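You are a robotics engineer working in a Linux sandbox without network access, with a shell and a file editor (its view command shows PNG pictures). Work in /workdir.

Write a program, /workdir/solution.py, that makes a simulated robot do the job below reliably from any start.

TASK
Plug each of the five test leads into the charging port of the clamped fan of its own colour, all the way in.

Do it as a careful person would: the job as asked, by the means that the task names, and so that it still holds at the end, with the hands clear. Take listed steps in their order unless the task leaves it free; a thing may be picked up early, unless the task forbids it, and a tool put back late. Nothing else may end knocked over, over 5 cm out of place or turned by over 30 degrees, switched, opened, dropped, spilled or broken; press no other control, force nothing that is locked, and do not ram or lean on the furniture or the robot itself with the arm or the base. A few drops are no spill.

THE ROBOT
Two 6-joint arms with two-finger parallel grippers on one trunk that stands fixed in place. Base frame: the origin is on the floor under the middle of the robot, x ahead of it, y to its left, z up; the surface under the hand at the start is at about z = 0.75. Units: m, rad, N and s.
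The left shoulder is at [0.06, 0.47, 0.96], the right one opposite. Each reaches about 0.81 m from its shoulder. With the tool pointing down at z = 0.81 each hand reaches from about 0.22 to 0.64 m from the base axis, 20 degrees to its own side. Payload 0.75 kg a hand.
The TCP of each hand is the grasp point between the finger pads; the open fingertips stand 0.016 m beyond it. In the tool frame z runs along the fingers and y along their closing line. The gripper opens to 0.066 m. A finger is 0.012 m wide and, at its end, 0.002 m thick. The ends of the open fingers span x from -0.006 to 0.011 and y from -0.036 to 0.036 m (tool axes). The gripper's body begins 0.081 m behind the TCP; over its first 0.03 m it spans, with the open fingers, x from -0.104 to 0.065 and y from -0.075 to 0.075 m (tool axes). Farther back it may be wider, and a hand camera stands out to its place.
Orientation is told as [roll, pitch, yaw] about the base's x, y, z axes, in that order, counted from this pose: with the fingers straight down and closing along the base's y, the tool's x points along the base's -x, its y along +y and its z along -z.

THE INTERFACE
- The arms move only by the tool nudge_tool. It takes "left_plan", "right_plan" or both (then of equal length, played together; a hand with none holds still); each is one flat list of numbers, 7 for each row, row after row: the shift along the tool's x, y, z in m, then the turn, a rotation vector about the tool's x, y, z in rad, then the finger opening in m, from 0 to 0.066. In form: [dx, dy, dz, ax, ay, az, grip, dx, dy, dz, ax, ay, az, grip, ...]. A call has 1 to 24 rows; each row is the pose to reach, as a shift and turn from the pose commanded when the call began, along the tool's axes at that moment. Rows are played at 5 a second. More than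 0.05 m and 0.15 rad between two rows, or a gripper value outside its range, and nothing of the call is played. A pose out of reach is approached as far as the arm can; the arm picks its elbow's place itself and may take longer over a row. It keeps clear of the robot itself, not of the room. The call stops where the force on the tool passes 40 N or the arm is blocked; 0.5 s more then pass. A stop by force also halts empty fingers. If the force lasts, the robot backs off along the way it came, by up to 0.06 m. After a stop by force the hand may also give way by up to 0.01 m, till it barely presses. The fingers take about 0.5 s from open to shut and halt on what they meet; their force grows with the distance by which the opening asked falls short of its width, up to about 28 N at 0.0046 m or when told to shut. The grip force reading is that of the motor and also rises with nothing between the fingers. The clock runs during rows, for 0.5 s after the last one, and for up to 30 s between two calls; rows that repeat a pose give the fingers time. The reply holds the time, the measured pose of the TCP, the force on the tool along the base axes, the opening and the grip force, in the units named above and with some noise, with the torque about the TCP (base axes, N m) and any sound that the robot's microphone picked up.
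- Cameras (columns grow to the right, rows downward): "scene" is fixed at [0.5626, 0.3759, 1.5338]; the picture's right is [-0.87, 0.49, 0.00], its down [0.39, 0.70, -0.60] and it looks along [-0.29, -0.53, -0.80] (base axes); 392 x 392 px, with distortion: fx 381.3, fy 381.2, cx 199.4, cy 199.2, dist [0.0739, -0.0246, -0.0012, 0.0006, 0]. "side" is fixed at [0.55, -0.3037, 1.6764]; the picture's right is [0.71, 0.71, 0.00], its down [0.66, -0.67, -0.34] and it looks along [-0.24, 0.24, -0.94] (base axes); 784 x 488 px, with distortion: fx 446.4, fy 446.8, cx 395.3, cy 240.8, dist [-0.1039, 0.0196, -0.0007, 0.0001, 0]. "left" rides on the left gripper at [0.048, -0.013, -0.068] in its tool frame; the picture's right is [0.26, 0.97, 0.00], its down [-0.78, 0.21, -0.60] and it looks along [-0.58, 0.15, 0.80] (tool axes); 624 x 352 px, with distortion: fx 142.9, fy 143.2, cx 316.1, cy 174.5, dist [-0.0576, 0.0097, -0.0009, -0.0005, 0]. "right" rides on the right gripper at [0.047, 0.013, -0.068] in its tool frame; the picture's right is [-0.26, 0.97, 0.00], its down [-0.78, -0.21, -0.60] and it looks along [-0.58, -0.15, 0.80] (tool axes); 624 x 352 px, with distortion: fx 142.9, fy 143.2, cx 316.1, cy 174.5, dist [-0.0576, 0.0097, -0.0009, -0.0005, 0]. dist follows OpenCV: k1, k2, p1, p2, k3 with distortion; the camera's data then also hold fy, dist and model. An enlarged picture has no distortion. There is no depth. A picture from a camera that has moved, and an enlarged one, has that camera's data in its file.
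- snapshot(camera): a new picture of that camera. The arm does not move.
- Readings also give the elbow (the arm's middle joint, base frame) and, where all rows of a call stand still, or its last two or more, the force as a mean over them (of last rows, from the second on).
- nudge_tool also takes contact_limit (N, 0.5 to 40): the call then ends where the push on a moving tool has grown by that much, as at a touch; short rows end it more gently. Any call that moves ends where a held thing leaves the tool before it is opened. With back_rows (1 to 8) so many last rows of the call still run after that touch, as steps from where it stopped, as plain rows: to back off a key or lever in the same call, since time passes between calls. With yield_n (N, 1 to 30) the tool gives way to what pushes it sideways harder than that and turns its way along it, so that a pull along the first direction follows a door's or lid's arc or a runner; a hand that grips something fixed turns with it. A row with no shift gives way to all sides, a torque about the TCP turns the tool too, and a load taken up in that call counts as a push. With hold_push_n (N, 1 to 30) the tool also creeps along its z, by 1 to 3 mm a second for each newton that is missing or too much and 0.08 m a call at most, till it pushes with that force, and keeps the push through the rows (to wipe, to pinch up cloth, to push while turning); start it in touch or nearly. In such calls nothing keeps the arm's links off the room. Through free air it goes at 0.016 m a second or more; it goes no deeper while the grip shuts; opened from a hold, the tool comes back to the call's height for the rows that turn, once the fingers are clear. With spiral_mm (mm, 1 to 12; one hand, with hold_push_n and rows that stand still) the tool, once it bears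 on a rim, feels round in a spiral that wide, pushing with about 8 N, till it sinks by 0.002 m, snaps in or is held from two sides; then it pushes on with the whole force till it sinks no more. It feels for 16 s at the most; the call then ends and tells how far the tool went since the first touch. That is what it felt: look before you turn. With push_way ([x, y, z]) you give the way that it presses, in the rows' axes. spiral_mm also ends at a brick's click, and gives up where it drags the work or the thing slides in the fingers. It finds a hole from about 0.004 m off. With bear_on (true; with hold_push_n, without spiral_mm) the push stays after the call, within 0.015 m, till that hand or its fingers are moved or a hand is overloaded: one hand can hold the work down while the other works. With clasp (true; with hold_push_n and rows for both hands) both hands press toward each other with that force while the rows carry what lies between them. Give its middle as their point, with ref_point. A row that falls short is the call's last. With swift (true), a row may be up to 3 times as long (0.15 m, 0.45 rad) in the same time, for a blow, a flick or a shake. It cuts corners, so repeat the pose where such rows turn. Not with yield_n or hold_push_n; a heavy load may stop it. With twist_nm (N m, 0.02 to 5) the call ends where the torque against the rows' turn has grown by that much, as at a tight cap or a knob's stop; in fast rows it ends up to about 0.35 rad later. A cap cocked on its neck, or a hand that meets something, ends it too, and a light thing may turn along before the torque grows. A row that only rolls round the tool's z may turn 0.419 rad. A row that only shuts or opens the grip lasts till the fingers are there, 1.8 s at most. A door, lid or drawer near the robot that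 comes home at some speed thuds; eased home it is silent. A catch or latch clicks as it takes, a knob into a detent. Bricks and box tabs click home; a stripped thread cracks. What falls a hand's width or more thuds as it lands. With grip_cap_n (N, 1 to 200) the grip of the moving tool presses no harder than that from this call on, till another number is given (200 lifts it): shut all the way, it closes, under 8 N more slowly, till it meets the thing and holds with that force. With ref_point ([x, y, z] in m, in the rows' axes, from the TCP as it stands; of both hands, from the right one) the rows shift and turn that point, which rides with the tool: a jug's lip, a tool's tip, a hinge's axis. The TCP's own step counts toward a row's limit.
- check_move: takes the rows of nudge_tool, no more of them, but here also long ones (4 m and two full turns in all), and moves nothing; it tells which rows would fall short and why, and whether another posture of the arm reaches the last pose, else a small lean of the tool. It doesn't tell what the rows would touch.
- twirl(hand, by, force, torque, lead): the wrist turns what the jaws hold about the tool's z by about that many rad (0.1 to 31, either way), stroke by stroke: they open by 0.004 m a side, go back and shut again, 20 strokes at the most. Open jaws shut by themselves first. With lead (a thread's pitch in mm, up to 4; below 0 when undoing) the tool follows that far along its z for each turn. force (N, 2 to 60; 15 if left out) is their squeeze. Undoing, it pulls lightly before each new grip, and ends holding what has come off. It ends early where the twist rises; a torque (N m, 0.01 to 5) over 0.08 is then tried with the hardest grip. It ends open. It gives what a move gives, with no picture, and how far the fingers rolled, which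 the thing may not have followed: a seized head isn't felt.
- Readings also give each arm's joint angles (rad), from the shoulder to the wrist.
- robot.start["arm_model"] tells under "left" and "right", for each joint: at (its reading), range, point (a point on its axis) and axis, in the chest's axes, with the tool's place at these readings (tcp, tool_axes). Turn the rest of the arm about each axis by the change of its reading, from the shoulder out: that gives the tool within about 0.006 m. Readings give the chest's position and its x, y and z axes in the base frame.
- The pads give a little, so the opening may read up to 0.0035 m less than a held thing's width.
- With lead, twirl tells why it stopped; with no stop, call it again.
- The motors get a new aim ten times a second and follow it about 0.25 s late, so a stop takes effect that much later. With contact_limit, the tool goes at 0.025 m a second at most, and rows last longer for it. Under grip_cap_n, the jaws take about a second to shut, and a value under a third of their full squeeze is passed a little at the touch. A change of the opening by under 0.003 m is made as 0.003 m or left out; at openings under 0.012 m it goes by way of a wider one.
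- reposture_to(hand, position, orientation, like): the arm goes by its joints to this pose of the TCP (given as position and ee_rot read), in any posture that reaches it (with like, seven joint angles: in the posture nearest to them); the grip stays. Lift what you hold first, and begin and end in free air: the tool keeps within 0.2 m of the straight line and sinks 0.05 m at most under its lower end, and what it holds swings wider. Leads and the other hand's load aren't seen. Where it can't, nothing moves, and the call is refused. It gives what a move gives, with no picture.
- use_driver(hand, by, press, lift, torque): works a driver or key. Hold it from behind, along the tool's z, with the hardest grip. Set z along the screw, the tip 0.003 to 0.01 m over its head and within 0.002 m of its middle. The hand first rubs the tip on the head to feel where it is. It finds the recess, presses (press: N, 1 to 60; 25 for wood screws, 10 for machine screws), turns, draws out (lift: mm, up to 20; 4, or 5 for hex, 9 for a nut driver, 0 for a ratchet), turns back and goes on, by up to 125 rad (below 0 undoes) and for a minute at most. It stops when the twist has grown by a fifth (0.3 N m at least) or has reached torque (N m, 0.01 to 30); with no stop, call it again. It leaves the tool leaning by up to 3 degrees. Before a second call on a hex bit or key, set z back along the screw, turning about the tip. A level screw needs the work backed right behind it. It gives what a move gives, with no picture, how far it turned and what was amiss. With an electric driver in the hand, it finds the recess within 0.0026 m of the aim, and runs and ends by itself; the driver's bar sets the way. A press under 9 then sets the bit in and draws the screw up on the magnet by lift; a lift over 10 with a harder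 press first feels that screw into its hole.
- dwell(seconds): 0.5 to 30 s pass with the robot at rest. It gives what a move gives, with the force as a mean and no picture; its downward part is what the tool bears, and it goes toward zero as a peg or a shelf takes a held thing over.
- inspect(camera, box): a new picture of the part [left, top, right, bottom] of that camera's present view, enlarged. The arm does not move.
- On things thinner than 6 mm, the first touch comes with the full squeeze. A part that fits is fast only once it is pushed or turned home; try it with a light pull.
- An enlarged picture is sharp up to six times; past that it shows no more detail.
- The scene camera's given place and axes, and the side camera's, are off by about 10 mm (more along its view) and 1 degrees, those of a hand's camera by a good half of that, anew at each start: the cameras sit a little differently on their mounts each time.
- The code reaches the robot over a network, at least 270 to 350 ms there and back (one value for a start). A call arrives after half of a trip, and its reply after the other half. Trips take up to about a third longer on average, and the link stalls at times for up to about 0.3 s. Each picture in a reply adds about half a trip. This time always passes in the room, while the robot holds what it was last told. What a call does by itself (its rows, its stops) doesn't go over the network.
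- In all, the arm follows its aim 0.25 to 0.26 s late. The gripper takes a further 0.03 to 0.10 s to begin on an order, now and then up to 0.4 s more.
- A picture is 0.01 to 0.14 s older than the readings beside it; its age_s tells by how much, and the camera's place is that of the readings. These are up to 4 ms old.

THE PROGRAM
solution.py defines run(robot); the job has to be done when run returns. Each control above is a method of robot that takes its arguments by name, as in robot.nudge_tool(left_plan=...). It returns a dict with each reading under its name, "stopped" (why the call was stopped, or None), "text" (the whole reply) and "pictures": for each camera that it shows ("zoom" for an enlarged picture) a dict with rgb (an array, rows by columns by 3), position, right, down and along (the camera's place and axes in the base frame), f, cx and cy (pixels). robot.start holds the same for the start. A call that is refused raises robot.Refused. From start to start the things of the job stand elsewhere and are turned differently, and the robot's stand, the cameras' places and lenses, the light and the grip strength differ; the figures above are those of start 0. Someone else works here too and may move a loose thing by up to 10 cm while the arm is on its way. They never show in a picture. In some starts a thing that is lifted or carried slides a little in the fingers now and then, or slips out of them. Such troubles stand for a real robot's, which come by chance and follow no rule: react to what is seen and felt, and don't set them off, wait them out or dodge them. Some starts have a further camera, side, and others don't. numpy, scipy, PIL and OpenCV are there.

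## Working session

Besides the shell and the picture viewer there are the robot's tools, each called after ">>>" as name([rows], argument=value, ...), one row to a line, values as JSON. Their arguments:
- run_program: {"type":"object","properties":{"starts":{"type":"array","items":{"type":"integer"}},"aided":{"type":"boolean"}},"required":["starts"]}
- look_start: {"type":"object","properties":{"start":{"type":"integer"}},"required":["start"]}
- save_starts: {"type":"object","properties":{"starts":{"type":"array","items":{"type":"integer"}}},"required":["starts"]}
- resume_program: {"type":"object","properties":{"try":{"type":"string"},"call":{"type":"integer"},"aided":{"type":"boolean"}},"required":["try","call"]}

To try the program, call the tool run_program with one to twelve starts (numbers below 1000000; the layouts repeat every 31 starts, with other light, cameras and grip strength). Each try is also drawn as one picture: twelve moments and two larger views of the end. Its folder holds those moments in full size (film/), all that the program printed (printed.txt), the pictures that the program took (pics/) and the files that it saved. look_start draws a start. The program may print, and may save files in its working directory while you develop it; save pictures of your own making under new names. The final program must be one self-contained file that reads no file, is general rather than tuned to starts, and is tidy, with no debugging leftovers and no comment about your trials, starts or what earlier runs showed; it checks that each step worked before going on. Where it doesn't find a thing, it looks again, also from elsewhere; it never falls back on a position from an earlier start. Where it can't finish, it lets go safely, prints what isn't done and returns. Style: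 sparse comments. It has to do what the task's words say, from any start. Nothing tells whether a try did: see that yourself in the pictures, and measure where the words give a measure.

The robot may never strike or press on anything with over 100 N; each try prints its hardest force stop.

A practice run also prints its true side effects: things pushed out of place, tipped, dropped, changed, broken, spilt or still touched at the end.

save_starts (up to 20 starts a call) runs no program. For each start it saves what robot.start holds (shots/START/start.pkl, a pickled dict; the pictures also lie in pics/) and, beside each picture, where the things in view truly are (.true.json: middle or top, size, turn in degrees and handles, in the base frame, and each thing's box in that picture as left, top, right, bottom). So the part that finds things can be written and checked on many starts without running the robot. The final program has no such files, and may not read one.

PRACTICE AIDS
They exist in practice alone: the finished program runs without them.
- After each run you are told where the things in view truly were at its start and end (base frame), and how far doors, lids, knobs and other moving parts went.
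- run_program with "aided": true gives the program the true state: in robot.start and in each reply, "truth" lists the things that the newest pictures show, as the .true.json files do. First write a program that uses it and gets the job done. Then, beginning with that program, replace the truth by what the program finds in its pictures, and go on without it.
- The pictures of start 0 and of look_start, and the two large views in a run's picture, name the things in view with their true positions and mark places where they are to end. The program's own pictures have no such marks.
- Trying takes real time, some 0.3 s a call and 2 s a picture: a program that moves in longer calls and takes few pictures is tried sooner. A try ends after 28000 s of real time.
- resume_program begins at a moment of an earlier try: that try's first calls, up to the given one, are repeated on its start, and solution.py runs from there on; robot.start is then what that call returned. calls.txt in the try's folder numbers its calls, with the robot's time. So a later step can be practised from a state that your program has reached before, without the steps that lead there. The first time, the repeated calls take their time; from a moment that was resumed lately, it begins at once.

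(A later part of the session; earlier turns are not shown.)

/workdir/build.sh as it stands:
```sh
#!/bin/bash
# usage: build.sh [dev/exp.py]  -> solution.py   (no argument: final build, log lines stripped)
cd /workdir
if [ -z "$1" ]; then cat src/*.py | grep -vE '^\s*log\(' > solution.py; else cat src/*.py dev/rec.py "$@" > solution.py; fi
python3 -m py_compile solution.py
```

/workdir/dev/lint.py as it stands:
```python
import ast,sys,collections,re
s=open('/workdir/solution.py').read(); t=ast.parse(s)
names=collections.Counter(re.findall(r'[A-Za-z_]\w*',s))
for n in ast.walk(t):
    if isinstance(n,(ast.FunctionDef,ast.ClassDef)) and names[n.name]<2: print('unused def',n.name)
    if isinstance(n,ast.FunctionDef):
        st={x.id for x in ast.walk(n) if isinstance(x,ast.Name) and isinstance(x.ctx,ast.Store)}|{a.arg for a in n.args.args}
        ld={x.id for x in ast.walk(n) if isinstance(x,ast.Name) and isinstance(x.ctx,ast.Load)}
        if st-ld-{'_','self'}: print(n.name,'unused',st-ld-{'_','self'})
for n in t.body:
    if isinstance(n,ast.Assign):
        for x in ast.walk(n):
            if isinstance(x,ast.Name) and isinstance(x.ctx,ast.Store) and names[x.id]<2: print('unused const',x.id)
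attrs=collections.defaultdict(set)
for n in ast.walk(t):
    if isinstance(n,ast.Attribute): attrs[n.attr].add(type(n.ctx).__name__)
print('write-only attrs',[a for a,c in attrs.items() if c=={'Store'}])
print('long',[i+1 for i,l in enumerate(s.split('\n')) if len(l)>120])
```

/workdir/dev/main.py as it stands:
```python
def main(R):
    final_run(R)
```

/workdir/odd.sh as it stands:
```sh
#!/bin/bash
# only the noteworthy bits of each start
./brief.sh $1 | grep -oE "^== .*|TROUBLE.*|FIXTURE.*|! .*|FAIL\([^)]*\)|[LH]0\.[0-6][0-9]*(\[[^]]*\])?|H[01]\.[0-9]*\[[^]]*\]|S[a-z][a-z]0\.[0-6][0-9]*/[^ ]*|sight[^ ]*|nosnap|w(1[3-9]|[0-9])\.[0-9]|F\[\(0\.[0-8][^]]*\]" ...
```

```bash
cd /workdir && d=runs/040_start98; sed -n 468,740p $d/full.txt | cut -c1-130
```

```text
[589]   seen yellow 1.0 [ -58.5 -217.5] 0.2
[589] plan yellow
[589] TAKE yellow right pitch 0.65 to [6.5 0.  0. ]
[592] sight True [0.3 0.3]
[595] lying 0.94 [ -56.7 -213.5    2.4] [0.7  0.   0.12]
[597]   0.0 [-8.5 -3.1 11.2] [  2. -18.  10.   6.  -9. -12.]
[598]   0.0 [-6.3 -1.1  9.8] [  4. -18.  12.   8.  -6. -11.]
[599]   0.0 [-5.2 -1.8  6.6] [  3. -16.  13.  -4.  -3.  -2.]
[600]   0.0 [-2.4 -1.3  4.9] [  3. -14.  14. -19.  -2.  10.]
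[601]   0.0 [-1.   0.1  1.5] [  4. -14.  12.  -5.  -1.   2.]
[602] pick [-0.8 -0.5  1.4] 0.0137
[605]   0.0 [ 0.5  0.6 11.7] [  4. -18.  14. -11.  -6.   1.]
[606]   0.0 [-0.8 -0.5  6.7] [  5. -17.  12.  -2.  -3.  -5.]
[607]   0.0 [0.2 0.7 4.2] [  5. -16.  14. -15.  -0.   9.]
[608] pick [1.  1.9 4.1] 0.0112
[610] held 0.89 [ 1.  -0.1 -2.  -1.7  2.2  1.3] 0.0112
[613] held 0.92 [-0.3  0.1  0.3  1.9  1.4  0.3] 0.0112
[614]   0.0 [-14.7  -1.2  -3.4] [  6. -35.  31.   4. -16.   2.]
[615]   0.0 [-9.   2.2  2.6] [  6. -37.  36.   2. -16.   4.]
[616]   0.0 [-6.   1.2  2.9] [  7. -35.  36.   2. -15.   4.]
[617]   0.0 [-3.7  0.5  0.3] [  6. -36.  40.   1. -17.   6.]
[618]   0.0 [-1.9  0.3  1.2] [  6. -36.  42.  -0. -19.   9.]
[619]   0.0 [-1.1  2.   1.2] [  4. -38.  48.  -2. -23.  13.]
[620]   0.0 [-0.4 -1.4 -6.3] [  5. -40.  41.  -1. -17.  10.]
[621]   0.0 [-0.5 -2.  -3. ] [  5. -40.  36.  -0. -17.   9.]
[622]   0.0 [-0.5  0.4 -0.8] [  4. -40.  36.  -0. -17.   8.]
[623]   2.5 [-0.2  0.5 -0.8] [-14. -40.  32.  -6. -14.   9.] 
[624]   5.0 [ 0.6 -0.2  1.8] [-31. -39.  30. -14. -16.   9.] 
[625] push False [ 0.7 -0.3  2.1]  sighted
[626]   0.0 [12.6  0.2  2.2] [  4. -39.  40.  -0. -18.  12.]
[627]   0.0 [ 9.2 -1.7 -2.3] [  6. -44.  46.  -2. -23.  13.]
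[628]   0.0 [ 3.  -1.6 -0.8] [  6. -42.  40.  -2. -22.  10.]
[629]   0.0 [ 0.4 -0.  -0.6] [  6. -44.  43.  -1. -23.  10.]
[630] held 0.95 [-0.5  0.  -2.   1.3 84.   1.3] 0.0112
[631]   0.0 [-13.8   0.5  -1.4] [  7. -43.  40.  -2. -19.   9.]
[632]   0.0 [-9.8 -0.1  1.5] [  7. -39.  34.  -0. -15.   6.]
[633]   0.0 [-6.6  0.5  4.4] [  6. -33.  29.   3. -13.   3.]
[634]   0.0 [-2.  -0.1  2.3] [  8. -32.  30.   1. -12.   6.]
[635]   0.0 [-1.8  0.4  1.9] [  9. -31.  32.  -0. -14.   7.]
[636]   0.0 [-1.1  2.   2. ] [  7. -30.  33.  -2. -14.   8.]
[637]   0.0 [-0.8 -1.3 -3.1] [  7. -29.  27.  -2. -11.   8.]
[638]   0.0 [-0.5  1.3 -0.9] [  7. -33.  35.  -6. -16.  11.]
[639]   0.0 [-0.3  1.9 -0.2] [  5. -38.  43.  -5. -20.  13.]
[640]   0.0 [-0.7 -0.4 -4.2] [  4. -39.  39.  -4. -16.  12.]
[641]   0.0 [-0.6 -0.4 -1.7] [  4. -39.  37.  -4. -16.  12.]
[641] push False [-0.6 -0.4 -1.7]  sighted
[642]   0.0 [12.9 -1.  -1.3] [  5. -40.  37.  -3. -15.  11.]
[643]   0.0 [ 8.9 -1.1 -1. ] [  6. -42.  37.  -2. -15.  11.]
[644]   0.0 [ 4.3 -1.  -0.4] [  6. -43.  39.  -1. -18.  12.]
[645]   0.0 [ 0.4 -1.4  1.3] [  8. -37.  30.  -0. -12.   9.]
[646] held 0.94 [-0.2 -0.1 -1.3  1.4 55.4 -5.4] 0.0112
[647]   0.0 [-13.3   0.1   2.9] [  9. -33.  27.  -1. -10.   8.]
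[648]   0.0 [-8.3  1.8  3.1] [  9. -34.  32.  -0. -11.  10.]
[649]   0.0 [-6.3  0.   0.8] [  9. -34.  36.   0. -12.  11.]
[650]   0.0 [-3.9 -0.6  0.4] [  9. -33.  35.  -1. -13.  10.]
[651]   0.0 [-2.4  1.2  0.7] [  8. -34.  38.  -3. -14.  11.]
[652]   0.0 [-2.   1.3  0.5] [  6. -32.  35.  -3. -13.   9.]
[653]   0.0 [-1.6  2.1  0.7] [  5. -30.  34.  -3. -11.   7.]
[654]   0.0 [-1.2  1.7  0.7] [  2. -32.  38.  -2. -14.   9.]
[655]   0.0 [-1.6  1.7 -1.4] [  1. -33.  36.  -1. -12.  11.]
[656]   0.0 [-1.7  1.6 -1.4] [ -1. -33.  36.  -3. -10.  12.]
[657]   0.0 [-1.8  0.4 -1.3] [ -2. -33.  35.  -5. -10.  11.]
[657] push False [-1.8  0.4 -1.3]  sighted
[658]   0.0 [11.8 -2.3 -1.7] [ -2. -34.  33.  -4. -12.   9.]
[659]   0.0 [11.1 -3.6 -3.6] [  2. -36.  32.  -2. -12.  10.]
[660]   0.0 [ 7.4 -3.3 -2.7] [  5. -41.  37.  -3. -15.  14.]
[661]   0.0 [ 1.1 -1.1 -1.3] [  7. -40.  34.  -3. -12.  13.]
[662] held 0.84 [  0.2   0.1   1.6   4.5 -68.9   5.3] 0.0112
[663]   0.0 [-13.    0.1   5.1] [  7. -35.  31.  -2. -11.   8.]
[664]   0.0 [-8.7  0.1  2.5] [  7. -36.  37.  -2. -16.   7.]
[665]   0.0 [-6.7  0.1  0.8] [  7. -36.  40.  -1. -18.   8.]
[666]   0.0 [-3.2 -1.3 -0.7] [  8. -34.  36.  -2. -15.   8.]
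[667]   0.0 [-2.4 -0.7  0.2] [  9. -30.  29.  -1. -12.   5.]
[668]   0.0 [-1.3  1.5 -0.1] [  7. -29.  27.  -0.  -9.   4.]
[669]   0.0 [-1.   1.6 -0.2] [  6. -29.  27.  -1.  -8.   3.]
[670]   0.0 [-0.9  0.8  0.4] [  5. -31.  32.  -2. -12.   6.]
[671]   2.5 [-0.7  1.2  0.7] [-14. -33.  34. -10. -16.  11.] 
[672]   5.0 [0.3 1.4 0.3] [-31. -32.  29. -14. -12.   6.] 
[673]   5.0 [0.5 1.4 0.7] [-32. -36.  36. -15. -18.   9.] 
[674]   7.5 [ 0.6  1.2 -1.2] [-50. -35.  31. -20. -14.  10.] 
[675]  10.0 [1.2 1.  0.3] [-68. -35.  28. -27. -14.   9.] 
[676] push False [1.5 0.8 0.5]  sighted
[677]   0.0 [12.4  0.6  0.4] [  3. -34.  38.   1. -12.  10.]
[678]   0.0 [ 9.6 -3.6 -5.6] [  6. -38.  37.  -1. -12.  10.]
[679]   0.0 [ 3.6 -1.3 -3.3] [  7. -39.  36.  -2. -11.  10.]
[680]   0.0 [ 0.8 -0.8 -2.2] [  8. -42.  38.  -3. -12.  12.]
[681] held 0.95 [-0.4  0.1 -0.  -2.4  2.8  2.8] 0.0112
[682]   0.0 [-13.   -0.9  -1.3] [  9. -44.  40.  -4. -13.  14.]
[683]   0.0 [-10.5  -0.7  -1.1] [  8. -41.  32.  -2.  -9.   8.]
[684]   0.0 [-5.5  0.1  6. ] [  8. -36.  30.   2.  -9.   4.]
[685]   0.0 [-2.1 -0.1  2.7] [ 10. -35.  33.   0. -11.   5.]
[686]   0.0 [-1.7  1.1  2. ] [ 11. -34.  35.  -1. -12.   5.]
[687]   0.0 [-1.3  2.   2. ] [  9. -33.  36.  -1. -12.   3.]
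[688]   0.0 [-1.1  1.8  1.7] [  7. -34.  39.   0. -15.   6.]
[689]   0.0 [-1.7  1.8 -0.3] [  5. -34.  38.  -1. -13.  10.]
[690]   0.0 [-1.7  1.6 -0.2] [  3. -33.  38.  -2. -13.   9.]
[691]   0.0 [-1.5  1.2 -0.7] [  2. -33.  35.  -1. -10.   8.]
[692]   0.0 [-1.4  0.7 -1.3] [  0. -32.  32.  -0.  -8.   7.]
[692] push False [-1.4  0.  -1.3]  sighted
[693]   0.0 [13.  -1.9  0.6] [  2. -32.  35.  -3. -12.   9.]
[694]   0.0 [10.5 -4.3 -5.6] [  6. -35.  32.  -4. -11.   9.]
[695]   0.0 [ 4.7 -1.7 -2.2] [  7. -37.  32.  -4. -11.  11.]
[696]   0.0 [ 0.6 -1.1 -2.2] [  8. -39.  34.  -5. -12.  13.]
[697] held 0.94 [  0.1   0.    1.6  -3.4 -62.2   0.1] 0.0112
[698]   0.0 [-11.5  -2.   -0.2] [  9. -40.  32.  -1. -12.   9.]
[699]   0.0 [-7.6  1.   6.4] [ 10. -38.  38.  -1. -16.  10.]
[700]   0.0 [-6.9  1.2  3.1] [  9. -37.  42.   0. -17.   9.]
[701]   0.0 [-4.8  0.2 -0. ] [  8. -36.  38.   2. -16.   7.]
[702]   0.0 [-2.3 -0.5  0.2] [  8. -32.  32.   3. -13.   5.]
[703]   0.0 [-1.5  1.6 -0.2] [  6. -32.  31.   3. -11.   3.]
[704]   0.0 [-1.7  1.4 -0.2] [  5. -33.  35.  -1. -14.   8.]
[705]   0.0 [-1.1  0.6 -0. ] [  4. -34.  36.  -3. -16.  12.]
[706]   2.5 [-0.2  0.2  0.4] [-13. -35.  34.  -8. -16.  11.] 
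[707]   5.0 [0.4 0.5 0.5] [-31. -38.  36. -15. -18.  10.] 
[708]   7.5 [1.8 0.7 3.1] [-48. -40.  43. -25. -23.  15.] 
[709] push False [1.6 0.8 3.6]  sighted
[710]   0.0 [12.5  0.9  0.6] [  5. -36.  44.   0. -16.  13.]
[711]   0.0 [ 9.1 -3.  -1.5] [  6. -38.  45.   0. -19.  14.]
[712]   0.0 [ 3.3 -3.9 -5.5] [  8. -38.  37.   1. -17.  10.]
[713]   0.0 [ 0.6 -0.4 -0.1] [  9. -36.  31.   0. -14.   9.]
[714] held 0.94 [-0.4 -0.2 -0.5 -0.4 23.  -7.9] 0.0112
[715]   0.0 [-14.2   0.7  -0.7] [  8. -38.  33.  -0. -15.   8.]
[716]   0.0 [-8.8  1.5  4. ] [  9. -37.  38.  -2. -17.   9.]
[717]   0.0 [-6.   1.2  1.5] [  9. -37.  40.  -1. -16.   8.]
[718]   0.0 [-3.6  0.7  0.8] [  8. -39.  44.  -0. -19.   8.]
[719]   0.0 [-2.2  0.5 -0.1] [  7. -40.  48.  -0. -21.   7.]
[720]   0.0 [-2.   0.5 -0.1] [  5. -40.  48.   1. -23.   5.]
[721]   0.0 [-1.9  1.3  0.1] [  3. -40.  47.   1. -23.   7.]
[722]   0.0 [-2.   0.4 -1.7] [  2. -38.  42.   0. -20.   9.]
[723]   0.0 [-1.9 -0.  -1.6] [  1. -37.  39.  -3. -20.  11.]
[724]   0.0 [-1.2  1.  -1.6] [  0. -36.  35.  -5. -16.   8.]
[725]   0.0 [-1.1  1.  -1.6] [ -0. -36.  33.  -6. -12.   6.]
[725] push False [-1.1  1.  -2.4]  sighted
[726]   0.0 [12.1 -0.9 -2.5] [  0. -38.  32.  -5. -12.   7.]
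[727]   0.0 [12.3 -2.4 -1.4] [  4. -41.  37.  -4. -13.  13.]
[728]   0.0 [ 5.8 -2.3 -1. ] [  6. -42.  36.  -4. -13.  12.]
[729]   0.0 [ 1.2 -1.5  0.1] [  8. -42.  36.  -4. -14.  11.]
[730] held 0.74 [  0.4  -0.3  -0.5   2.4   5.6 -11.6] 0.0112
[731]   0.0 [-12.8  -1.5  -0.2] [  8. -42.  35.  -1. -15.   9.]
[732]   0.0 [-8.3  2.4  6.1] [  8. -40.  39.   0. -16.   8.]
[733]   0.0 [-5.7  0.1  2. ] [  8. -39.  39.   3. -16.   6.]
[734]   0.0 [-3.2  0.3  2.1] [  8. -40.  46.   1. -22.  10.]
[735]   0.0 [-2.3  0.2 -1.7] [  8. -39.  43.  -1. -18.  11.]
[736]   0.0 [-1.8 -0.4 -1.3] [  8. -38.  40.  -3. -18.  12.]
[737]   0.0 [-1.   0.3 -1.2] [  6. -40.  44.  -5. -22.  14.]
[738]   0.0 [-0.7  0.3 -1.4] [  6. -39.  38.  -4. -16.  11.]
[739]   0.0 [-0.7  0.1 -1. ] [  5. -40.  38.  -4. -18.  10.]
[740]   0.0 [-0.6  0.3 -0.5] [  4. -41.  40.  -5. -20.  13.]
[741]   2.5 [-0.4  0.2 -0.5] [-12. -41.  38. -14. -20.  16.] 
[742]   5.0 [1.  0.3 0.7] [-27. -42.  36. -21. -18.  14.] 
[743]   5.0 [1.1 0.4 1. ] [-28. -40.  34. -19. -17.   9.] 
[744]   7.5 [1.5 0.5 1. ] [-46. -39.  31. -24. -16.   8.] 
[745]  10.0 [4.1 0.8 5.2] [-63. -39.  35. -28. -20.  10.] 
[746] push False [4.8 0.6 6.9]  sighted
[747]   0.0 [11.2  1.2 -0.1] [  5. -38.  43.   3. -18.  10.]
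[748]   0.0 [ 8.4 -1.9 -4.1] [  7. -40.  40.   3. -16.  11.]
[749]   0.0 [ 2.8 -1.7 -2.6] [  7. -39.  35.   2. -14.  11.]
[750]   0.0 [-0.2 -0.7 -1.3] [  8. -39.  34.   0. -14.  14.]
[751] held 0.93 [ -1.7   0.2  -1.9   4.5 102.2   7.7] 0.0112
[751] TROUBLE yellow the plug sits badly in the fingers
[755]   0.0 [0.5 1.7 8.8] [  8. -20.  20.  -7.  -4.   5.]
[756]   0.0 [ 0.7 -0.2  4.4] [  9. -19.  20.  -5.  -4.   8.]
[757]   0.0 [ 0.5 -0.6  2.6] [  9. -18.  19.  -5.  -4.   9.]
[763]   seen yellow 1.0 [ -57. -219.] 0.2
[763] plan yellow
[763] TAKE yellow right pitch 0.65 to [6.5 0.  0. ]
[766] sight True [ 0.9 -0.2]
[769] lying 0.94 [ -55.6 -214.1    2.6] [0.7  0.01 0.15]
[771]   0.0 [-7.7 -3.3 11.5] [  5. -14.  15. -19.  -2.  17.]
[772]   0.0 [-6.8 -3.2  8.3] [  5. -16.  14. -14.  -4.  13.]
[773]   0.0 [-4.7 -2.8  6.2] [  7. -15.  14. -19.  -1.  19.]
[774]   0.0 [-2.8 -1.4  3.5] [  8. -14.  14. -24.  -1.  22.]
[775]   0.0 [-1.4  0.1  2.1] [  6. -13.  14. -31.  -1.  26.]
[776] pick [-0.5  1.9  1.8] 0.0133
[779]   0.0 [ 2.  -0.4 11.3] [  6. -20.  20. -10.  -4.   3.]
[780]   0.0 [-1.4 -0.3  7.1] [  5. -19.  18. -12.  -2.   9.]
[781]   0.0 [-1.2 -0.3  4.1] [  6. -16.  16.  -8.   1.   7.]
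[782]   0.0 [ 0.4 -0.3  3.9] [  6. -16.  17. -16.   2.  15.]
[783] pick [0.1 1.4 3.4] 0.0112
[785] held 0.86 [  0.2  -0.4  -1.2 -16.8  -8.4  -7.9] 0.0112
[788] held 0.92 [-0.4  0.   0.3 -4.6  4.8 -3. ] 0.0112
[789]   0.0 [-14.1  -1.7  -6.4] [ 12. -42.  47.  -0. -23.  10.]
[790]   0.0 [-10.6  -0.5  -4. ] [ 12. -43.  48.  -2. -21.  11.]
[791]   0.0 [-8.5  2.5  1.7] [ 10. -44.  50.  -1. -22.  10.]
[792]   0.0 [-4.6  1.3  2.2] [  8. -42.  50.   0. -22.   9.]
[793]   0.0 [-1.5 -0.6  1.4] [  8. -38.  45.   1. -20.   8.]
[794]   0.0 [-1.   1.9  1.3] [  7. -37.  45.   0. -19.   7.]
[795]   0.0 [-1.1  1.8  1.3] [  6. -39.  51.  -2. -23.  12.]
[796]   0.0 [-0.8  1.8  1.2] [  5. -39.  54.  -3. -24.  14.]
[797]   0.0 [-0.9  1.5  0.6] [  4. -36.  49.  -2. -19.  15.]
[798]   0.0 [-0.7  1.1  0.5] [  2. -35.  48.  -0. -18.  12.]
[799]   0.0 [-0.7  1.2  0.5] [  1. -35.  46.   1. -16.  10.]
[799] push False [-0.7  1.2  0.5]  sighted
[800]   0.0 [12.4 -0.1 -0.3] [  1. -36.  49.   2. -17.  11.]
[801]   0.0 [10.  -4.5 -5.6] [  4. -41.  49.   0. -19.  12.]
[802]   0.0 [ 3.3 -3.1 -5.5] [  5. -42.  43.   2. -17.  11.]
[803]   0.0 [ 0.9 -2.  -2.2] [  7. -42.  40.   1. -15.  11.]
[804] held 0.91 [-0.1  0.3  0.3 10.  -5.5 10. ] 0.0112
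[805]   0.0 [-12.6  -1.    3.7] [  8. -37.  37.  -0. -15.  10.]
[806]   0.0 [-9.8  0.1  1.6] [  8. -37.  39.   1. -17.   7.]
[807]   0.0 [-6.2  0.8  1.9] [  7. -37.  41.   3. -18.   4.]
[808]   0.0 [-2.9 -1.1  0.4] [  9. -34.  38.  -0. -17.   8.]
[809]   0.0 [-2.   0.8  0. ] [  9. -35.  39.  -1. -17.  10.]
[810]   0.0 [-1.4  1.6  0.1] [  8. -33.  36.   0. -13.   9.]
[811]   0.0 [-1.   1.3 -0. ] [  6. -35.  38.   2. -15.   7.]
[812]   0.0 [-0.9  1.7 -0. ] [  4. -36.  40.   2. -16.   7.]
[813]   0.0 [-1.   1.5 -0.1] [  3. -38.  44.   2. -18.   8.]
[814]   0.0 [-1.2  1.5 -0.1] [  1. -39.  46.   1. -18.   8.]
[815]   0.0 [-1.2  1.5 -0.1] [  0. -40.  48.  -1. -19.   9.]
[815] push False [-1.2  1.5 -0.1]  sighted
[816]   0.0 [12.   0.1 -0.3] [  1. -43.  55.  -4. -24.  13.]
[817]   0.0 [ 9.9 -4.2 -5. ] [  4. -45.  51.  -5. -22.  14.]
[818]   0.0 [ 5.7 -2.7 -2.4] [  6. -47.  50.  -4. -22.  12.]
[819]   0.0 [ 1.5 -1.5 -0.8] [  8. -49.  53.  -4. -24.  12.]
[820]   0.0 [ 0.8 -1.8 -0.8] [  9. -50.  53.  -3. -26.  12.]
[821] held 0.91 [  0.    0.1   0.3   4.1 -11.8   2.3] 0.0112
[822]   0.0 [-14.5  -1.5  -3.2] [  9. -46.  41.  -2. -18.   8.]
[823]   0.0 [-9.   1.1  6.1] [  9. -40.  39.  -2. -16.   7.]
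[824]   0.0 [-7.3  0.7  2.7] [  9. -35.  33.  -1. -12.   4.]
[825]   0.0 [-2.4 -0.5  1.3] [ 10. -35.  36.  -2. -14.   6.]
[826]   0.0 [-1.6  1.   1. ] [ 10. -40.  47.  -3. -22.   8.]
[827]   0.0 [-0.8  1.1 -0.6] [  8. -41.  48.  -3. -23.   9.]
[828]   0.0 [-0.9  1.1 -0.6] [  7. -43.  50.  -4. -24.   9.]
[829]   0.0 [-0.9  1.  -0.6] [  6. -43.  50.  -3. -23.   9.]
[830]   0.0 [-1.3  0.4 -0.6] [  4. -44.  50.  -2. -25.   9.]
[831]   0.0 [-1.2  0.9 -0.4] [  2. -44.  49.  -2. -24.   9.]
[832]   0.0 [-0.9  1.7 -0.5] [  1. -44.  48.  -2. -21.   9.]
[832] push False [-0.9  1.6 -0.5]  sighted
[833]   0.0 [11.9 -0.8 -0.6] [  2. -42.  43.  -1. -18.   8.]
[834]   0.0 [10.9 -2.6 -1.5] [  5. -43.  44.  -2. -17.   8.]
[835]   0.0 [ 5. -1. -2.] [  7. -47.  49.  -4. -20.  12.]
[836]   0.0 [ 0.3 -1.3 -0.6] [  8. -49.  52.  -6. -25.  16.]
[837] held 0.8 [ -0.1   0.    0.9  -1.6 -32.2  -0.4] 0.0112
[838]   0.0 [-13.3  -1.4  -0.1] [  8. -45.  44.  -1. -20.   9.]
[839]   0.0 [-8.3  0.5  5.8] [  8. -40.  42.   1. -20.   7.]
[840]   0.0 [-5.   0.3  2.8] [  9. -38.  42.   2. -18.   5.]
[841]   0.0 [-3.3  0.3  0.9] [ 10. -37.  42.  -1. -17.   8.]
[842]   0.0 [-1.9  0.6  0.7] [ 10. -40.  50.  -3. -23.  10.]
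[843]   0.0 [-2.  -0.7 -0.8] [  9. -42.  52.  -5. -28.  14.]
[844]   0.0 [-1.2  0.8 -1.3] [  8. -41.  49.  -6. -26.  15.]
[845]   0.0 [-1.4  0.8 -1.2] [  6. -42.  48.  -6. -25.  12.]
[846]   0.0 [-0.9  1.6  1.6] [  5. -43.  54.  -6. -30.  13.]
[847]   0.0 [-1.   1.4 -2.1] [  4. -44.  53.  -5. -26.  16.]
[848]   0.0 [-0.8  0.8 -2.1] [  3. -46.  52.  -5. -25.  15.]
[848] push False [-0.8  1.5 -2.1]  sighted
[849]   0.0 [11.5 -1.4 -2.2] [  3. -46.  48.  -5. -23.  12.]
[850]   0.0 [11.7 -3.1 -1.3] [  6. -49.  52.  -4. -25.  14.]
[851]   0.0 [ 6.  -1.   0.4] [  8. -48.  52.  -4. -24.  17.]
[852]   0.0 [-0.1 -0.2  0.9] [  9. -45.  47.  -3. -20.  14.]
[853] held 0.79 [  0.2  -0.1   2.   -5.8 -88.3  -2.9] 0.0112
[854]   0.0 [-13.3   0.4   5.4] [  8. -41.  46.  -0. -21.  10.]
[855]   0.0 [-9.1  0.9  2.8] [  8. -39.  46.   1. -21.   7.]
[856]   0.0 [-5.5 -0.1  0.7] [  9. -42.  54.  -2. -26.   8.]
[857]   0.0 [-4.6  0.4  0.2] [  9. -43.  57.  -4. -29.  10.]
[858]   0.0 [-2.1  0.5 -0.3] [  8. -42.  54.  -3. -26.   8.]
[859]   0.0 [-1.3  1.3 -0.3] [  7. -42.  54.  -2. -26.   5.]
[860]   0.0 [-1.7  1.9 -0.2] [  5. -43.  56.  -4. -27.   7.]
[861]   0.0 [-1.5  1.  -0.3] [  3. -40.  48.  -2. -21.   8.]
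[862]   0.0 [-1.5  0.7 -0.2] [  2. -41.  51.  -3. -24.   8.]
[863]   0.0 [-1.1  0.7 -0.3] [  1. -42.  52.  -4. -26.   8.]
[864]   2.5 [-0.2 -0.3 -0.8] [-17. -42.  49. -12. -24.   8.] 
[865]   5.0 [-0.1 -1.1 -0.8] [-34. -41.  41. -18. -22.   7.] 
[866]   7.5 [ 0.7 -1.  -0.6] [-52. -46.  46. -25. -29.  10.] 
[867]  10.0 [ 2.2 -0.5 -0.6] [-68. -50.  52. -34. -34.  12.] 
[868]  10.0 [ 2.2 -0.5 -0.6] [-69. -51.  53. -33. -33.  11.] 
[869]  12.5 [ 2.7 -0.3 -0.7] [-87. -52.  51. -40. -34.  13.] 
[870]    ! steer heard: snap
[870]  15.0 [ 6.5 -0.7  0.4] [-102.  -53.   48.  -46.  -29.   12.] heard: snap
[871] push True [ 6.6 -0.6  1.3] heard: snap sighted
[878] seated yellow 0.9 0.99 [ 1.2 -0.5 -0.7  9.7 37.1 -1.7]
[881] seated pink 0.89 1.0 [ 2.   0.8 -0.4 -1.7 19.7  3.3]
[884] seated black 0.78 0.13 [  2.    0.4  -0.6 -15.5  31.4  13. ]
[887] seated yellow 0.91 1.0 [ 1.6 -0.4 -0.5  4.  25.6 -2.7]
```

```bash
cd /workdir && ./build.sh dev/main.py && python3 dev/lint.py; timeout 500 python3 -m dev.t_plan 2>&1 | tail -30
```

```text
unused def tru
unused def undump
unused def __getattr__
write-only attrs ['truth']
long [1058, 1081, 1092, 1290, 1547, 1558, 1570, 1576, 1585, 1597]
0.353 -0.1 5 1s yelR>-223(75,86) bluR(94,58) whiR(77,64) blaL>223(72,86) pinL(89,75) yelR(86,71) blaL(86,88)
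0.353 -0.05 5 1s yelR>-223(90,83) bluR(89,64) whiR(92,68) pinR>17(87,86) blaL(71,79) pinL(87,69) yelR(86,78)
0.353 0 5 1s yelR>-223(73,86) bluR(72,64) whiR(81,74) pinL>17(87,86) blaL(77,74) pinL(86,64) yelR(86,85)
0.353 0.05 5 1s yelR>-223(70,86) bluR(94,71) whiR(91,81) pinL>17(88,86) blaL(69,66) pinL(86,64) yelR(86,93)
0.353 0.1 5 1s yelR>-223(84,86) bluR(87,76) whiR(93,88) pinL>17(89,79) blaL(83,64) pinL(86,64) yelR>-208(86,86) yelL(97,73)
0.403 -0.1 5 1s yelR>-223(59,61) bluR(61,53) whiR(70,65) blaL>223(76,66) pinL(92,81) yelR(61,75) blaL(67,92)
0.403 -0.05 5 1s yelR>-223(56,65) bluR(64,61) whiR(70,71) pinL>17(83,90) blaL(76,85) pinL(90,74) yelR(61,82)
0.403 0 5 1s yelR>-223(62,61) bluR(74,67) whiR(82,78) pinL>17(78,83) blaL(73,78) pinL(83,67) yelR(61,89)
0.403 0.05 5 1s yelR>-223(68,61) bluR(85,74) whiL(76,92) pinL>17(68,75) blaL(60,71) pinL(75,61) yelR(65,95)
0.403 0.1 5 1s yelR>-223(72,67) bluR(91,79) whiL(75,86) pinL>17(63,68) blaL(55,65) pinL(68,56) yelR>-192(67,72) yelL(96,70)
0.453 -0.1 5 1s yelR>-223(54,50) bluR(68,62) whiR(79,68) pinR>17(85,77) blaR(92,91) pinR(73,97) yelR(50,80)
0.453 -0.05 5 1s yelR>-223(61,54) bluR(75,67) whiR(86,72) pinR>17(93,84) blaL(82,87) pinL(94,79) yelR(54,87)
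0.453 0 5 0s yelR>-223(74,60) bluR(78,73) whiR(84,83) yelR(60,93) blaL>223(67,60) pinL(77,73) blaL(60,83)
0.453 0.05 5 1s yelR>-223(79,66) bluR(86,77) whiR(94,89) pinL>17(76,80) blaL(60,76) pinL(80,67) yelR(60,95)
0.453 0.1 5 1s yelR>-223(81,72) bluR(94,80) whiL(81,91) blaL>223(51,50) pinL(72,62) yelR>-16(66,97) yelL(77,80) blaL(50,71)
0.503 -0.1 5 1s yelR>-223(66,57) bluR(74,69) whiR(80,77) pinR>17(88,82) blaL(86,95) pinR>160(76,96) yelR(57,86) pinL(85,90)
0.503 -0.05 5 0s yelR>-223(61,61) bluR(74,74) whiR(86,82) pinL>17(88,95) blaL(83,90) pinL(95,80) yelR(61,92)
0.503 0 5 1s yelR>-223(71,66) bluR(82,79) whiR(90,88) pinL>17(83,91) blaL(69,88) pinL(91,79) yelR(61,94)
0.503 0.05 5 1s yelR>-223(80,71) bluR(87,84) whiR(97,88) pinL>17(81,82) blaL(74,82) pinL(84,74) yelR>-8(65,95) yelL(88,92)
0.503 0.1 5 1s yelR>-223(89,77) bluR(97,84) whiL(76,93) pinL>17(72,78) blaL(68,74) pinL(78,69) yelR>-160(77,85) yelL(97,78)
```

>>> run_program(starts=[98,36,106,137,129,160,168,75], aided=true)

```text
start 98: the program ran to its end; ended at 555 s after 343 calls; force stops 0; side effects: none; picture: runs/047_start98/film.png
truly, at the start (base frame, m): black test lead middle [0.398, 0.222, 0.753]; black plug middle [0.384, 0.189, 0.754], turned -91.0 degrees; pink test lead middle [0.4, 0.162, 0.753]; pink plug middle [0.386, 0.141, 0.754], turned -95.0 degrees; white test lead middle [0.398, 0.066, 0.753]; white plug middle [0.385, 0.033, 0.754], turned -94.0 degrees; blue test lead middle [0.401, -0.006, 0.753]; blue plug middle [0.394, -0.029, 0.754], turned -90.0 degrees; yellow test lead middle [0.412, -0.113, 0.753]; yellow plug middle [0.434, -0.142, 0.754], turned -83.0 degrees
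truly, at the end (base frame, m): black test lead middle [0.421, 0.185, 0.79]; black plug middle [0.441, 0.13, 0.817], turned -90.0 degrees; pink test lead middle [0.43, 0.2, 0.784]; pink plug middle [0.441, 0.21, 0.817], turned -90.0 degrees; white test lead middle [0.42, 0.025, 0.787]; white plug middle [0.441, -0.03, 0.817], turned -90.0 degrees; blue test lead middle [0.421, -0.056, 0.79]; blue plug middle [0.441, -0.11, 0.817], turned -90.0 degrees; yellow test lead middle [0.442, -0.008, 0.773]; yellow plug middle [0.441, 0.05, 0.817], turned -90.0 degrees
All five leads are plugged in.

start 36: the program ran to its end; ended at 496 s after 325 calls; force stops 0; side effects: none; picture: runs/047_start36/film.png
truly, at the start (base frame, m): black test lead middle [0.398, 0.222, 0.753]; black plug middle [0.384, 0.189, 0.754], turned -91.0 degrees; pink test lead middle [0.4, 0.162, 0.753]; pink plug middle [0.386, 0.141, 0.754], turned -95.0 degrees; white test lead middle [0.398, 0.066, 0.753]; white plug middle [0.385, 0.033, 0.754], turned -94.0 degrees; blue test lead middle [0.401, -0.006, 0.753]; blue plug middle [0.394, -0.029, 0.754], turned -90.0 degrees; yellow test lead middle [0.412, -0.113, 0.753]; yellow plug middle [0.434, -0.142, 0.754], turned -83.0 degrees
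truly, at the end (base frame, m): black test lead middle [0.421, 0.185, 0.791]; black plug middle [0.441, 0.13, 0.817], turned -90.0 degrees; pink test lead middle [0.43, 0.2, 0.784]; pink plug middle [0.441, 0.21, 0.817], turned -90.0 degrees; white test lead middle [0.42, 0.025, 0.787]; white plug middle [0.441, -0.03, 0.817], turned -90.0 degrees; blue test lead middle [0.421, -0.056, 0.79]; blue plug middle [0.441, -0.11, 0.817], turned -90.0 degrees; yellow test lead middle [0.441, -0.009, 0.773]; yellow plug middle [0.441, 0.05, 0.817], turned -90.0 degrees
All five leads are plugged in.

start 106: the program ran to its end; ended at 476 s after 318 calls; force stops 0; side effects: none; picture: runs/047_start106/film.png
truly, at the start (base frame, m): black test lead middle [0.408, 0.235, 0.753]; black plug middle [0.421, 0.211, 0.754], turned -94.0 degrees; pink test lead middle [0.4, 0.156, 0.753]; pink plug middle [0.389, 0.132, 0.754], turned -94.0 degrees; white test lead middle [0.4, 0.061, 0.753]; white plug middle [0.393, 0.029, 0.754], turned -90.0 degrees; blue test lead middle [0.415, 0.0, 0.753]; blue plug middle [0.438, -0.016, 0.754], turned -95.0 degrees; yellow test lead middle [0.4, -0.101, 0.753]; yellow plug middle [0.396, -0.133, 0.754], turned -88.0 degrees
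truly, at the end (base frame, m): black test lead middle [0.42, 0.183, 0.788]; black plug middle [0.441, 0.13, 0.817], turned -90.0 degrees; pink test lead middle [0.43, 0.2, 0.784]; pink plug middle [0.441, 0.21, 0.816], turned -90.0 degrees; white test lead middle [0.421, 0.024, 0.788]; white plug middle [0.441, -0.03, 0.817], turned -90.0 degrees; blue test lead middle [0.419, -0.056, 0.786]; blue plug middle [0.441, -0.11, 0.817], turned -90.0 degrees; yellow test lead middle [0.44, -0.009, 0.775]; yellow plug middle [0.441, 0.05, 0.817], turned -90.0 degrees
All five leads are plugged in.

start 137: the program ran to its end; ended at 509 s after 319 calls; force stops 0; side effects: none; picture: runs/047_start137/film.png
truly, at the start (base frame, m): black test lead middle [0.408, 0.235, 0.753]; black plug middle [0.421, 0.211, 0.754], turned -94.0 degrees; pink test lead middle [0.4, 0.156, 0.753]; pink plug middle [0.389, 0.132, 0.754], turned -94.0 degrees; white test lead middle [0.4, 0.061, 0.753]; white plug middle [0.393, 0.029, 0.754], turned -90.0 degrees; blue test lead middle [0.415, 0.0, 0.753]; blue plug middle [0.438, -0.016, 0.754], turned -95.0 degrees; yellow test lead middle [0.4, -0.101, 0.753]; yellow plug middle [0.396, -0.133, 0.754], turned -88.0 degrees
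truly, at the end (base frame, m): black test lead middle [0.42, 0.183, 0.788]; black plug middle [0.441, 0.13, 0.817], turned -90.0 degrees; pink test lead middle [0.43, 0.2, 0.784]; pink plug middle [0.441, 0.21, 0.817], turned -90.0 degrees; white test lead middle [0.421, 0.024, 0.789]; white plug middle [0.441, -0.03, 0.817], turned -90.0 degrees; blue test lead middle [0.419, -0.056, 0.786]; blue plug middle [0.441, -0.11, 0.817], turned -90.0 degrees; yellow test lead middle [0.44, -0.01, 0.775]; yellow plug middle [0.441, 0.05, 0.817], turned -90.0 degrees
All five leads are plugged in.

start 129: the program ran to its end; ended at 567 s after 358 calls; force stops 0; side effects: none; picture: runs/047_start129/film.png
truly, at the start (base frame, m): black test lead middle [0.398, 0.222, 0.753]; black plug middle [0.384, 0.189, 0.754], turned -91.0 degrees; pink test lead middle [0.4, 0.162, 0.753]; pink plug middle [0.386, 0.141, 0.754], turned -95.0 degrees; white test lead middle [0.398, 0.066, 0.753]; white plug middle [0.385, 0.033, 0.754], turned -94.0 degrees; blue test lead middle [0.401, -0.006, 0.753]; blue plug middle [0.394, -0.029, 0.754], turned -90.0 degrees; yellow test lead middle [0.412, -0.113, 0.753]; yellow plug middle [0.434, -0.142, 0.754], turned -83.0 degrees
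truly, at the end (base frame, m): black test lead middle [0.421, 0.185, 0.79]; black plug middle [0.441, 0.13, 0.817], turned -90.0 degrees; pink test lead middle [0.429, 0.199, 0.784]; pink plug middle [0.441, 0.21, 0.817], turned -90.0 degrees; white test lead middle [0.42, 0.025, 0.787]; white plug middle [0.441, -0.03, 0.817], turned -90.0 degrees; blue test lead middle [0.421, -0.056, 0.79]; blue plug middle [0.441, -0.11, 0.817], turned -90.0 degrees; yellow test lead middle [0.441, -0.008, 0.772]; yellow plug middle [0.441, 0.05, 0.817], turned -90.0 degrees
All five leads are plugged in.

start 160: the program ran to its end; ended at 507 s after 328 calls; force stops 0; side effects: none; picture: runs/047_start160/film.png
truly, at the start (base frame, m): black test lead middle [0.398, 0.222, 0.753]; black plug middle [0.384, 0.189, 0.754], turned -91.0 degrees; pink test lead middle [0.4, 0.162, 0.753]; pink plug middle [0.386, 0.141, 0.754], turned -95.0 degrees; white test lead middle [0.398, 0.066, 0.753]; white plug middle [0.385, 0.033, 0.754], turned -94.0 degrees; blue test lead middle [0.401, -0.006, 0.753]; blue plug middle [0.394, -0.029, 0.754], turned -90.0 degrees; yellow test lead middle [0.412, -0.113, 0.753]; yellow plug middle [0.434, -0.142, 0.754], turned -83.0 degrees
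truly, at the end (base frame, m): black test lead middle [0.421, 0.185, 0.791]; black plug middle [0.441, 0.13, 0.817], turned -90.0 degrees; pink test lead middle [0.43, 0.2, 0.784]; pink plug middle [0.441, 0.21, 0.817], turned -90.0 degrees; white test lead middle [0.42, 0.025, 0.787]; white plug middle [0.441, -0.03, 0.817], turned -90.0 degrees; blue test lead middle [0.421, -0.056, 0.79]; blue plug middle [0.441, -0.11, 0.817], turned -90.0 degrees; yellow test lead middle [0.442, -0.008, 0.772]; yellow plug middle [0.441, 0.05, 0.816], turned -90.0 degrees
All five leads are plugged in.

start 168: the program ran to its end; ended at 514 s after 321 calls; force stops 0; side effects: none; picture: runs/047_start168/film.png
truly, at the start (base frame, m): black test lead middle [0.408, 0.235, 0.753]; black plug middle [0.421, 0.211, 0.754], turned -94.0 degrees; pink test lead middle [0.4, 0.156, 0.753]; pink plug middle [0.389, 0.132, 0.754], turned -94.0 degrees; white test lead middle [0.4, 0.061, 0.753]; white plug middle [0.393, 0.029, 0.754], turned -90.0 degrees; blue test lead middle [0.415, 0.0, 0.753]; blue plug middle [0.438, -0.016, 0.754], turned -95.0 degrees; yellow test lead middle [0.4, -0.101, 0.753]; yellow plug middle [0.396, -0.133, 0.754], turned -88.0 degrees
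truly, at the end (base frame, m): black test lead middle [0.42, 0.183, 0.789]; black plug middle [0.441, 0.13, 0.817], turned -90.0 degrees; pink test lead middle [0.43, 0.2, 0.784]; pink plug middle [0.441, 0.21, 0.817], turned -90.0 degrees; white test lead middle [0.421, 0.024, 0.788]; white plug middle [0.441, -0.03, 0.817], turned -90.0 degrees; blue test lead middle [0.419, -0.057, 0.786]; blue plug middle [0.441, -0.11, 0.817], turned -90.0 degrees; yellow test lead middle [0.44, -0.009, 0.775]; yellow plug middle [0.441, 0.05, 0.817], turned -90.0 degrees
All five leads are plugged in.

start 75: the program ran to its end; ended at 511 s after 318 calls; force stops 0; side effects: none; picture: runs/047_start75/film.png
truly, at the start (base frame, m): black test lead middle [0.408, 0.235, 0.753]; black plug middle [0.421, 0.211, 0.754], turned -94.0 degrees; pink test lead middle [0.4, 0.156, 0.753]; pink plug middle [0.389, 0.132, 0.754], turned -94.0 degrees; white test lead middle [0.4, 0.061, 0.753]; white plug middle [0.393, 0.029, 0.754], turned -90.0 degrees; blue test lead middle [0.415, 0.0, 0.753]; blue plug middle [0.438, -0.016, 0.754], turned -95.0 degrees; yellow test lead middle [0.4, -0.101, 0.753]; yellow plug middle [0.396, -0.133, 0.754], turned -88.0 degrees
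truly, at the end (base frame, m): black test lead middle [0.42, 0.183, 0.788]; black plug middle [0.441, 0.13, 0.817], turned -90.0 degrees; pink test lead middle [0.43, 0.2, 0.785]; pink plug middle [0.441, 0.21, 0.817], turned -90.0 degrees; white test lead middle [0.421, 0.024, 0.789]; white plug middle [0.441, -0.03, 0.817], turned -90.0 degrees; blue test lead middle [0.419, -0.056, 0.786]; blue plug middle [0.441, -0.11, 0.817], turned -90.0 degrees; yellow test lead middle [0.44, -0.01, 0.775]; yellow plug middle [0.441, 0.05, 0.817], turned -90.0 degrees
All five leads are plugged in.
```

```bash
cd /workdir && cp -r src old/src_047 && ./odd.sh 047; cat src/c_port.py src/d_survey.py
```

```text
047_start106 H0.57 
047_start129 sightFalse[0.2-1.] FAIL(0.3,-3.6,1.1) FAIL(0.2,-0.6,2.7) 
047_start137 sightFalse[-0.1-0.1] 
047_start160 
047_start168 H0.74[dx-0 dz6 p-452] 
047_start36 H0.68 H0.68 
047_start75 
047_start98 sightFalse[-0.40.2] H0.65 FAIL(-1.0,-0.8,0.1) 


# ---------------------------------------------------------------- ports

def odd(size):
    return int(size / 2) * 2 + 1


def find_port(view, camera, search):
    """The pixel of a port, or None. The camera's pose is relative to where the port is expected."""
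    step = 0.00015 if search < 0.008 else 0.00025
    n = int((search + 0.008) / step)
    ys, zs = np.meshgrid(*[np.arange(-n, n + 1) * step] * 2)
    to_camera = inverse(camera)
    uv = view.project(apply(to_camera, ys[..., None] * Y + zs[..., None] * Z))
    grey = cv2.GaussianBlur(view.rgb.mean(2), (0, 0), 0.7)
    flat = view.sample(uv, grey)
    allowed = cv2.erode(view.holds(uv, 1).astype(np.uint8), np.ones((int(0.006 / step), int(0.012 / step)), np.uint8))
    allowed = (allowed > 0) & (np.hypot(ys, zs) <= search)
    best = (0.0,)
    for scale in (0.86, 0.93, 1.0, 1.07, 1.15) if search >= 0.008 else (1.0,):
        a, b = PORT_HALF * scale / step
        inner = np.log(cv2.blur(flat ** 2, (odd(1.8 * a), odd(1.5 * b))) ** 0.5 + 12)
        rim = PORT_RIM * scale / step
        level = np.log(cv2.blur(flat, (odd(1.8 * a), odd(0.6 * rim))) + 12)
        upright = np.log(cv2.blur(flat, (odd(0.6 * rim), odd(1.5 * b))) + 12)
        sides = [np.roll(level, s * round(b + rim / 2), 0) for s in (-1, 1)]
        sides += [np.roll(upright, s * round(a + rim / 2), 1) for s in (-1, 1)]
        score = np.where(allowed, 0.7 * np.min(sides, 0) + 0.3 * np.mean(sides, 0) - inner, 0)
        row, column = np.unravel_index(score.argmax(), score.shape)
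        best = max(best, (score[row, column], row, column, a, b))
    if best[0] < 0.42:
        return None
    row, column, a, b = best[1:]
    middle, half = np.array([column, row], float), np.array([a, b])
    for axis in (0, 1, 0, 1):
        lo, hi = np.round(middle[1 - axis] + np.array([-0.65, 0.65]) * half[1 - axis]).astype(int)
        slope = np.gradient((flat if axis == 0 else flat.T)[lo:hi + 1].mean(0))
        edges = []
        for sign in (-1, 1):
            around = sign * np.arange(-round(0.0007 / step), round(0.0005 / step) + 1)[::sign]
            near = round(middle[axis] + sign * half[axis]) + around
            edges.append(peaks(near.astype(float), sign * slope[np.clip(near, 0, 2 * n)][None])[0][0])
        middle[axis], half[axis] = np.mean(edges), (edges[1] - edges[0]) / 2
    return view.project(apply(to_camera, np.r_[0, (middle - n) * step]))


class Survey:
    """The row of ports as one arm sees it. Fitting it also calibrates that arm's joints and camera."""

    SIGMA = np.r_[0.02, 0.012, 0.012, 0.045, 0.035, 0.045, [0.0006] * 3, [0.002] * 3,
                  0.05, 0.05, 0.0004, 0.08, [0.0003] * 15]

    def __init__(self, arm, overview, ports):
        self.arm, self.mount = arm, arm.mount
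        self.x = self.prior = np.r_[np.zeros(12), ports.mean(0), np.zeros(16)]
        pixels = overview.project(apply(inverse(arm.camera(overview)), ports))
        self.sightings = [(overview, index, uv, 6.0) for index, uv in enumerate(pixels)]
        self.refit()

    @property
    def frame(self):
        """The fixture's frame: at the middle port, x into it, z up."""
        return pose(turn(self.x[15] * Z), self.x[12:15])

    def port(self, index, x=None):
        """A port's pose: x points into it, z up."""
        x = self.x if x is None else x
        offset = (index - 2) * PORT_PITCH * Y + x[16 + 3 * index:19 + 3 * index]
        return pose(turn(x[15] * Z), x[12:15]) @ pose(position=offset)

    def camera(self, view, x):
        return self.arm.chain.tool(view.joints + x[:6]) @ self.mount @ twist(x[6:12])

    def doubt(self, view, index):
        """How far from its expected place, within the fan's face, the port may appear in this view."""
        def seen(x):
            return apply(inverse(self.camera(view, x)), self.port(index, x)[:3, 3])

        camera = inverse(self.port(index)) @ self.camera(view, self.x)

        def on_face(x):
            ray = camera[:3, :3] @ seen(x)
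            return (camera[:3, 3] - ray * camera[0, 3] / ray[0])[1:]

        J = np.array([on_face(self.x + step) for step in 1e-6 * np.eye(len(self.x))]).T * 1e6
        return np.sqrt(np.linalg.eigvalsh(J @ self.covariance @ J.T).max())

    def hidden(self, view, index):
        camera = self.camera(view, self.x)
        rim = apply(self.port(index), [[0, y, z] for y in (-0.0065, 0, 0.0065) for z in (-0.003, 0.003)])
        uv = view.project(apply(inverse(camera), rim))
        return not (view.holds(uv) & clear_of(finger_shapes(view, self.arm.mount), uv, 0)).all()

    def sight(self, view, index):
        """Looks for a port in a view and takes it into the fit."""
        if not self.hidden(view, index):
            search = min(0.035, 0.0015 + 3 * self.doubt(view, index))
            found = find_port(view, inverse(self.port(index)) @ self.camera(view, self.x), search)
            if found is not None:
                self.sightings.append((view, index, found, 1.0))
                self.refit()

    def residuals(self, x):
        cameras = {id(view): inverse(self.camera(view, x)) for view, *_ in self.sightings}
        ports = [self.port(index, x)[:3, 3] for index in range(5)]
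        return np.concatenate([(view.project(apply(cameras[id(view)], ports[index])) - uv) / noise
                               for view, index, uv, noise in self.sightings])

    def refit(self):
        self.x, self.covariance = fit(self.residuals, self.x, self.prior, self.SIGMA, 1, soft=1000)
        self.x, self.covariance = fit(self.residuals, self.x, self.prior, self.SIGMA, 2, soft=3)
        self.arm.offsets, self.arm.mount = self.x[:6], self.mount @ twist(self.x[6:12])

    def agreeing(self):
        """How many close sightings the fit explains."""
        return int(np.sum(np.linalg.norm(self.residuals(self.x).reshape(-1, 2)[5:], axis=1) < 3))
```

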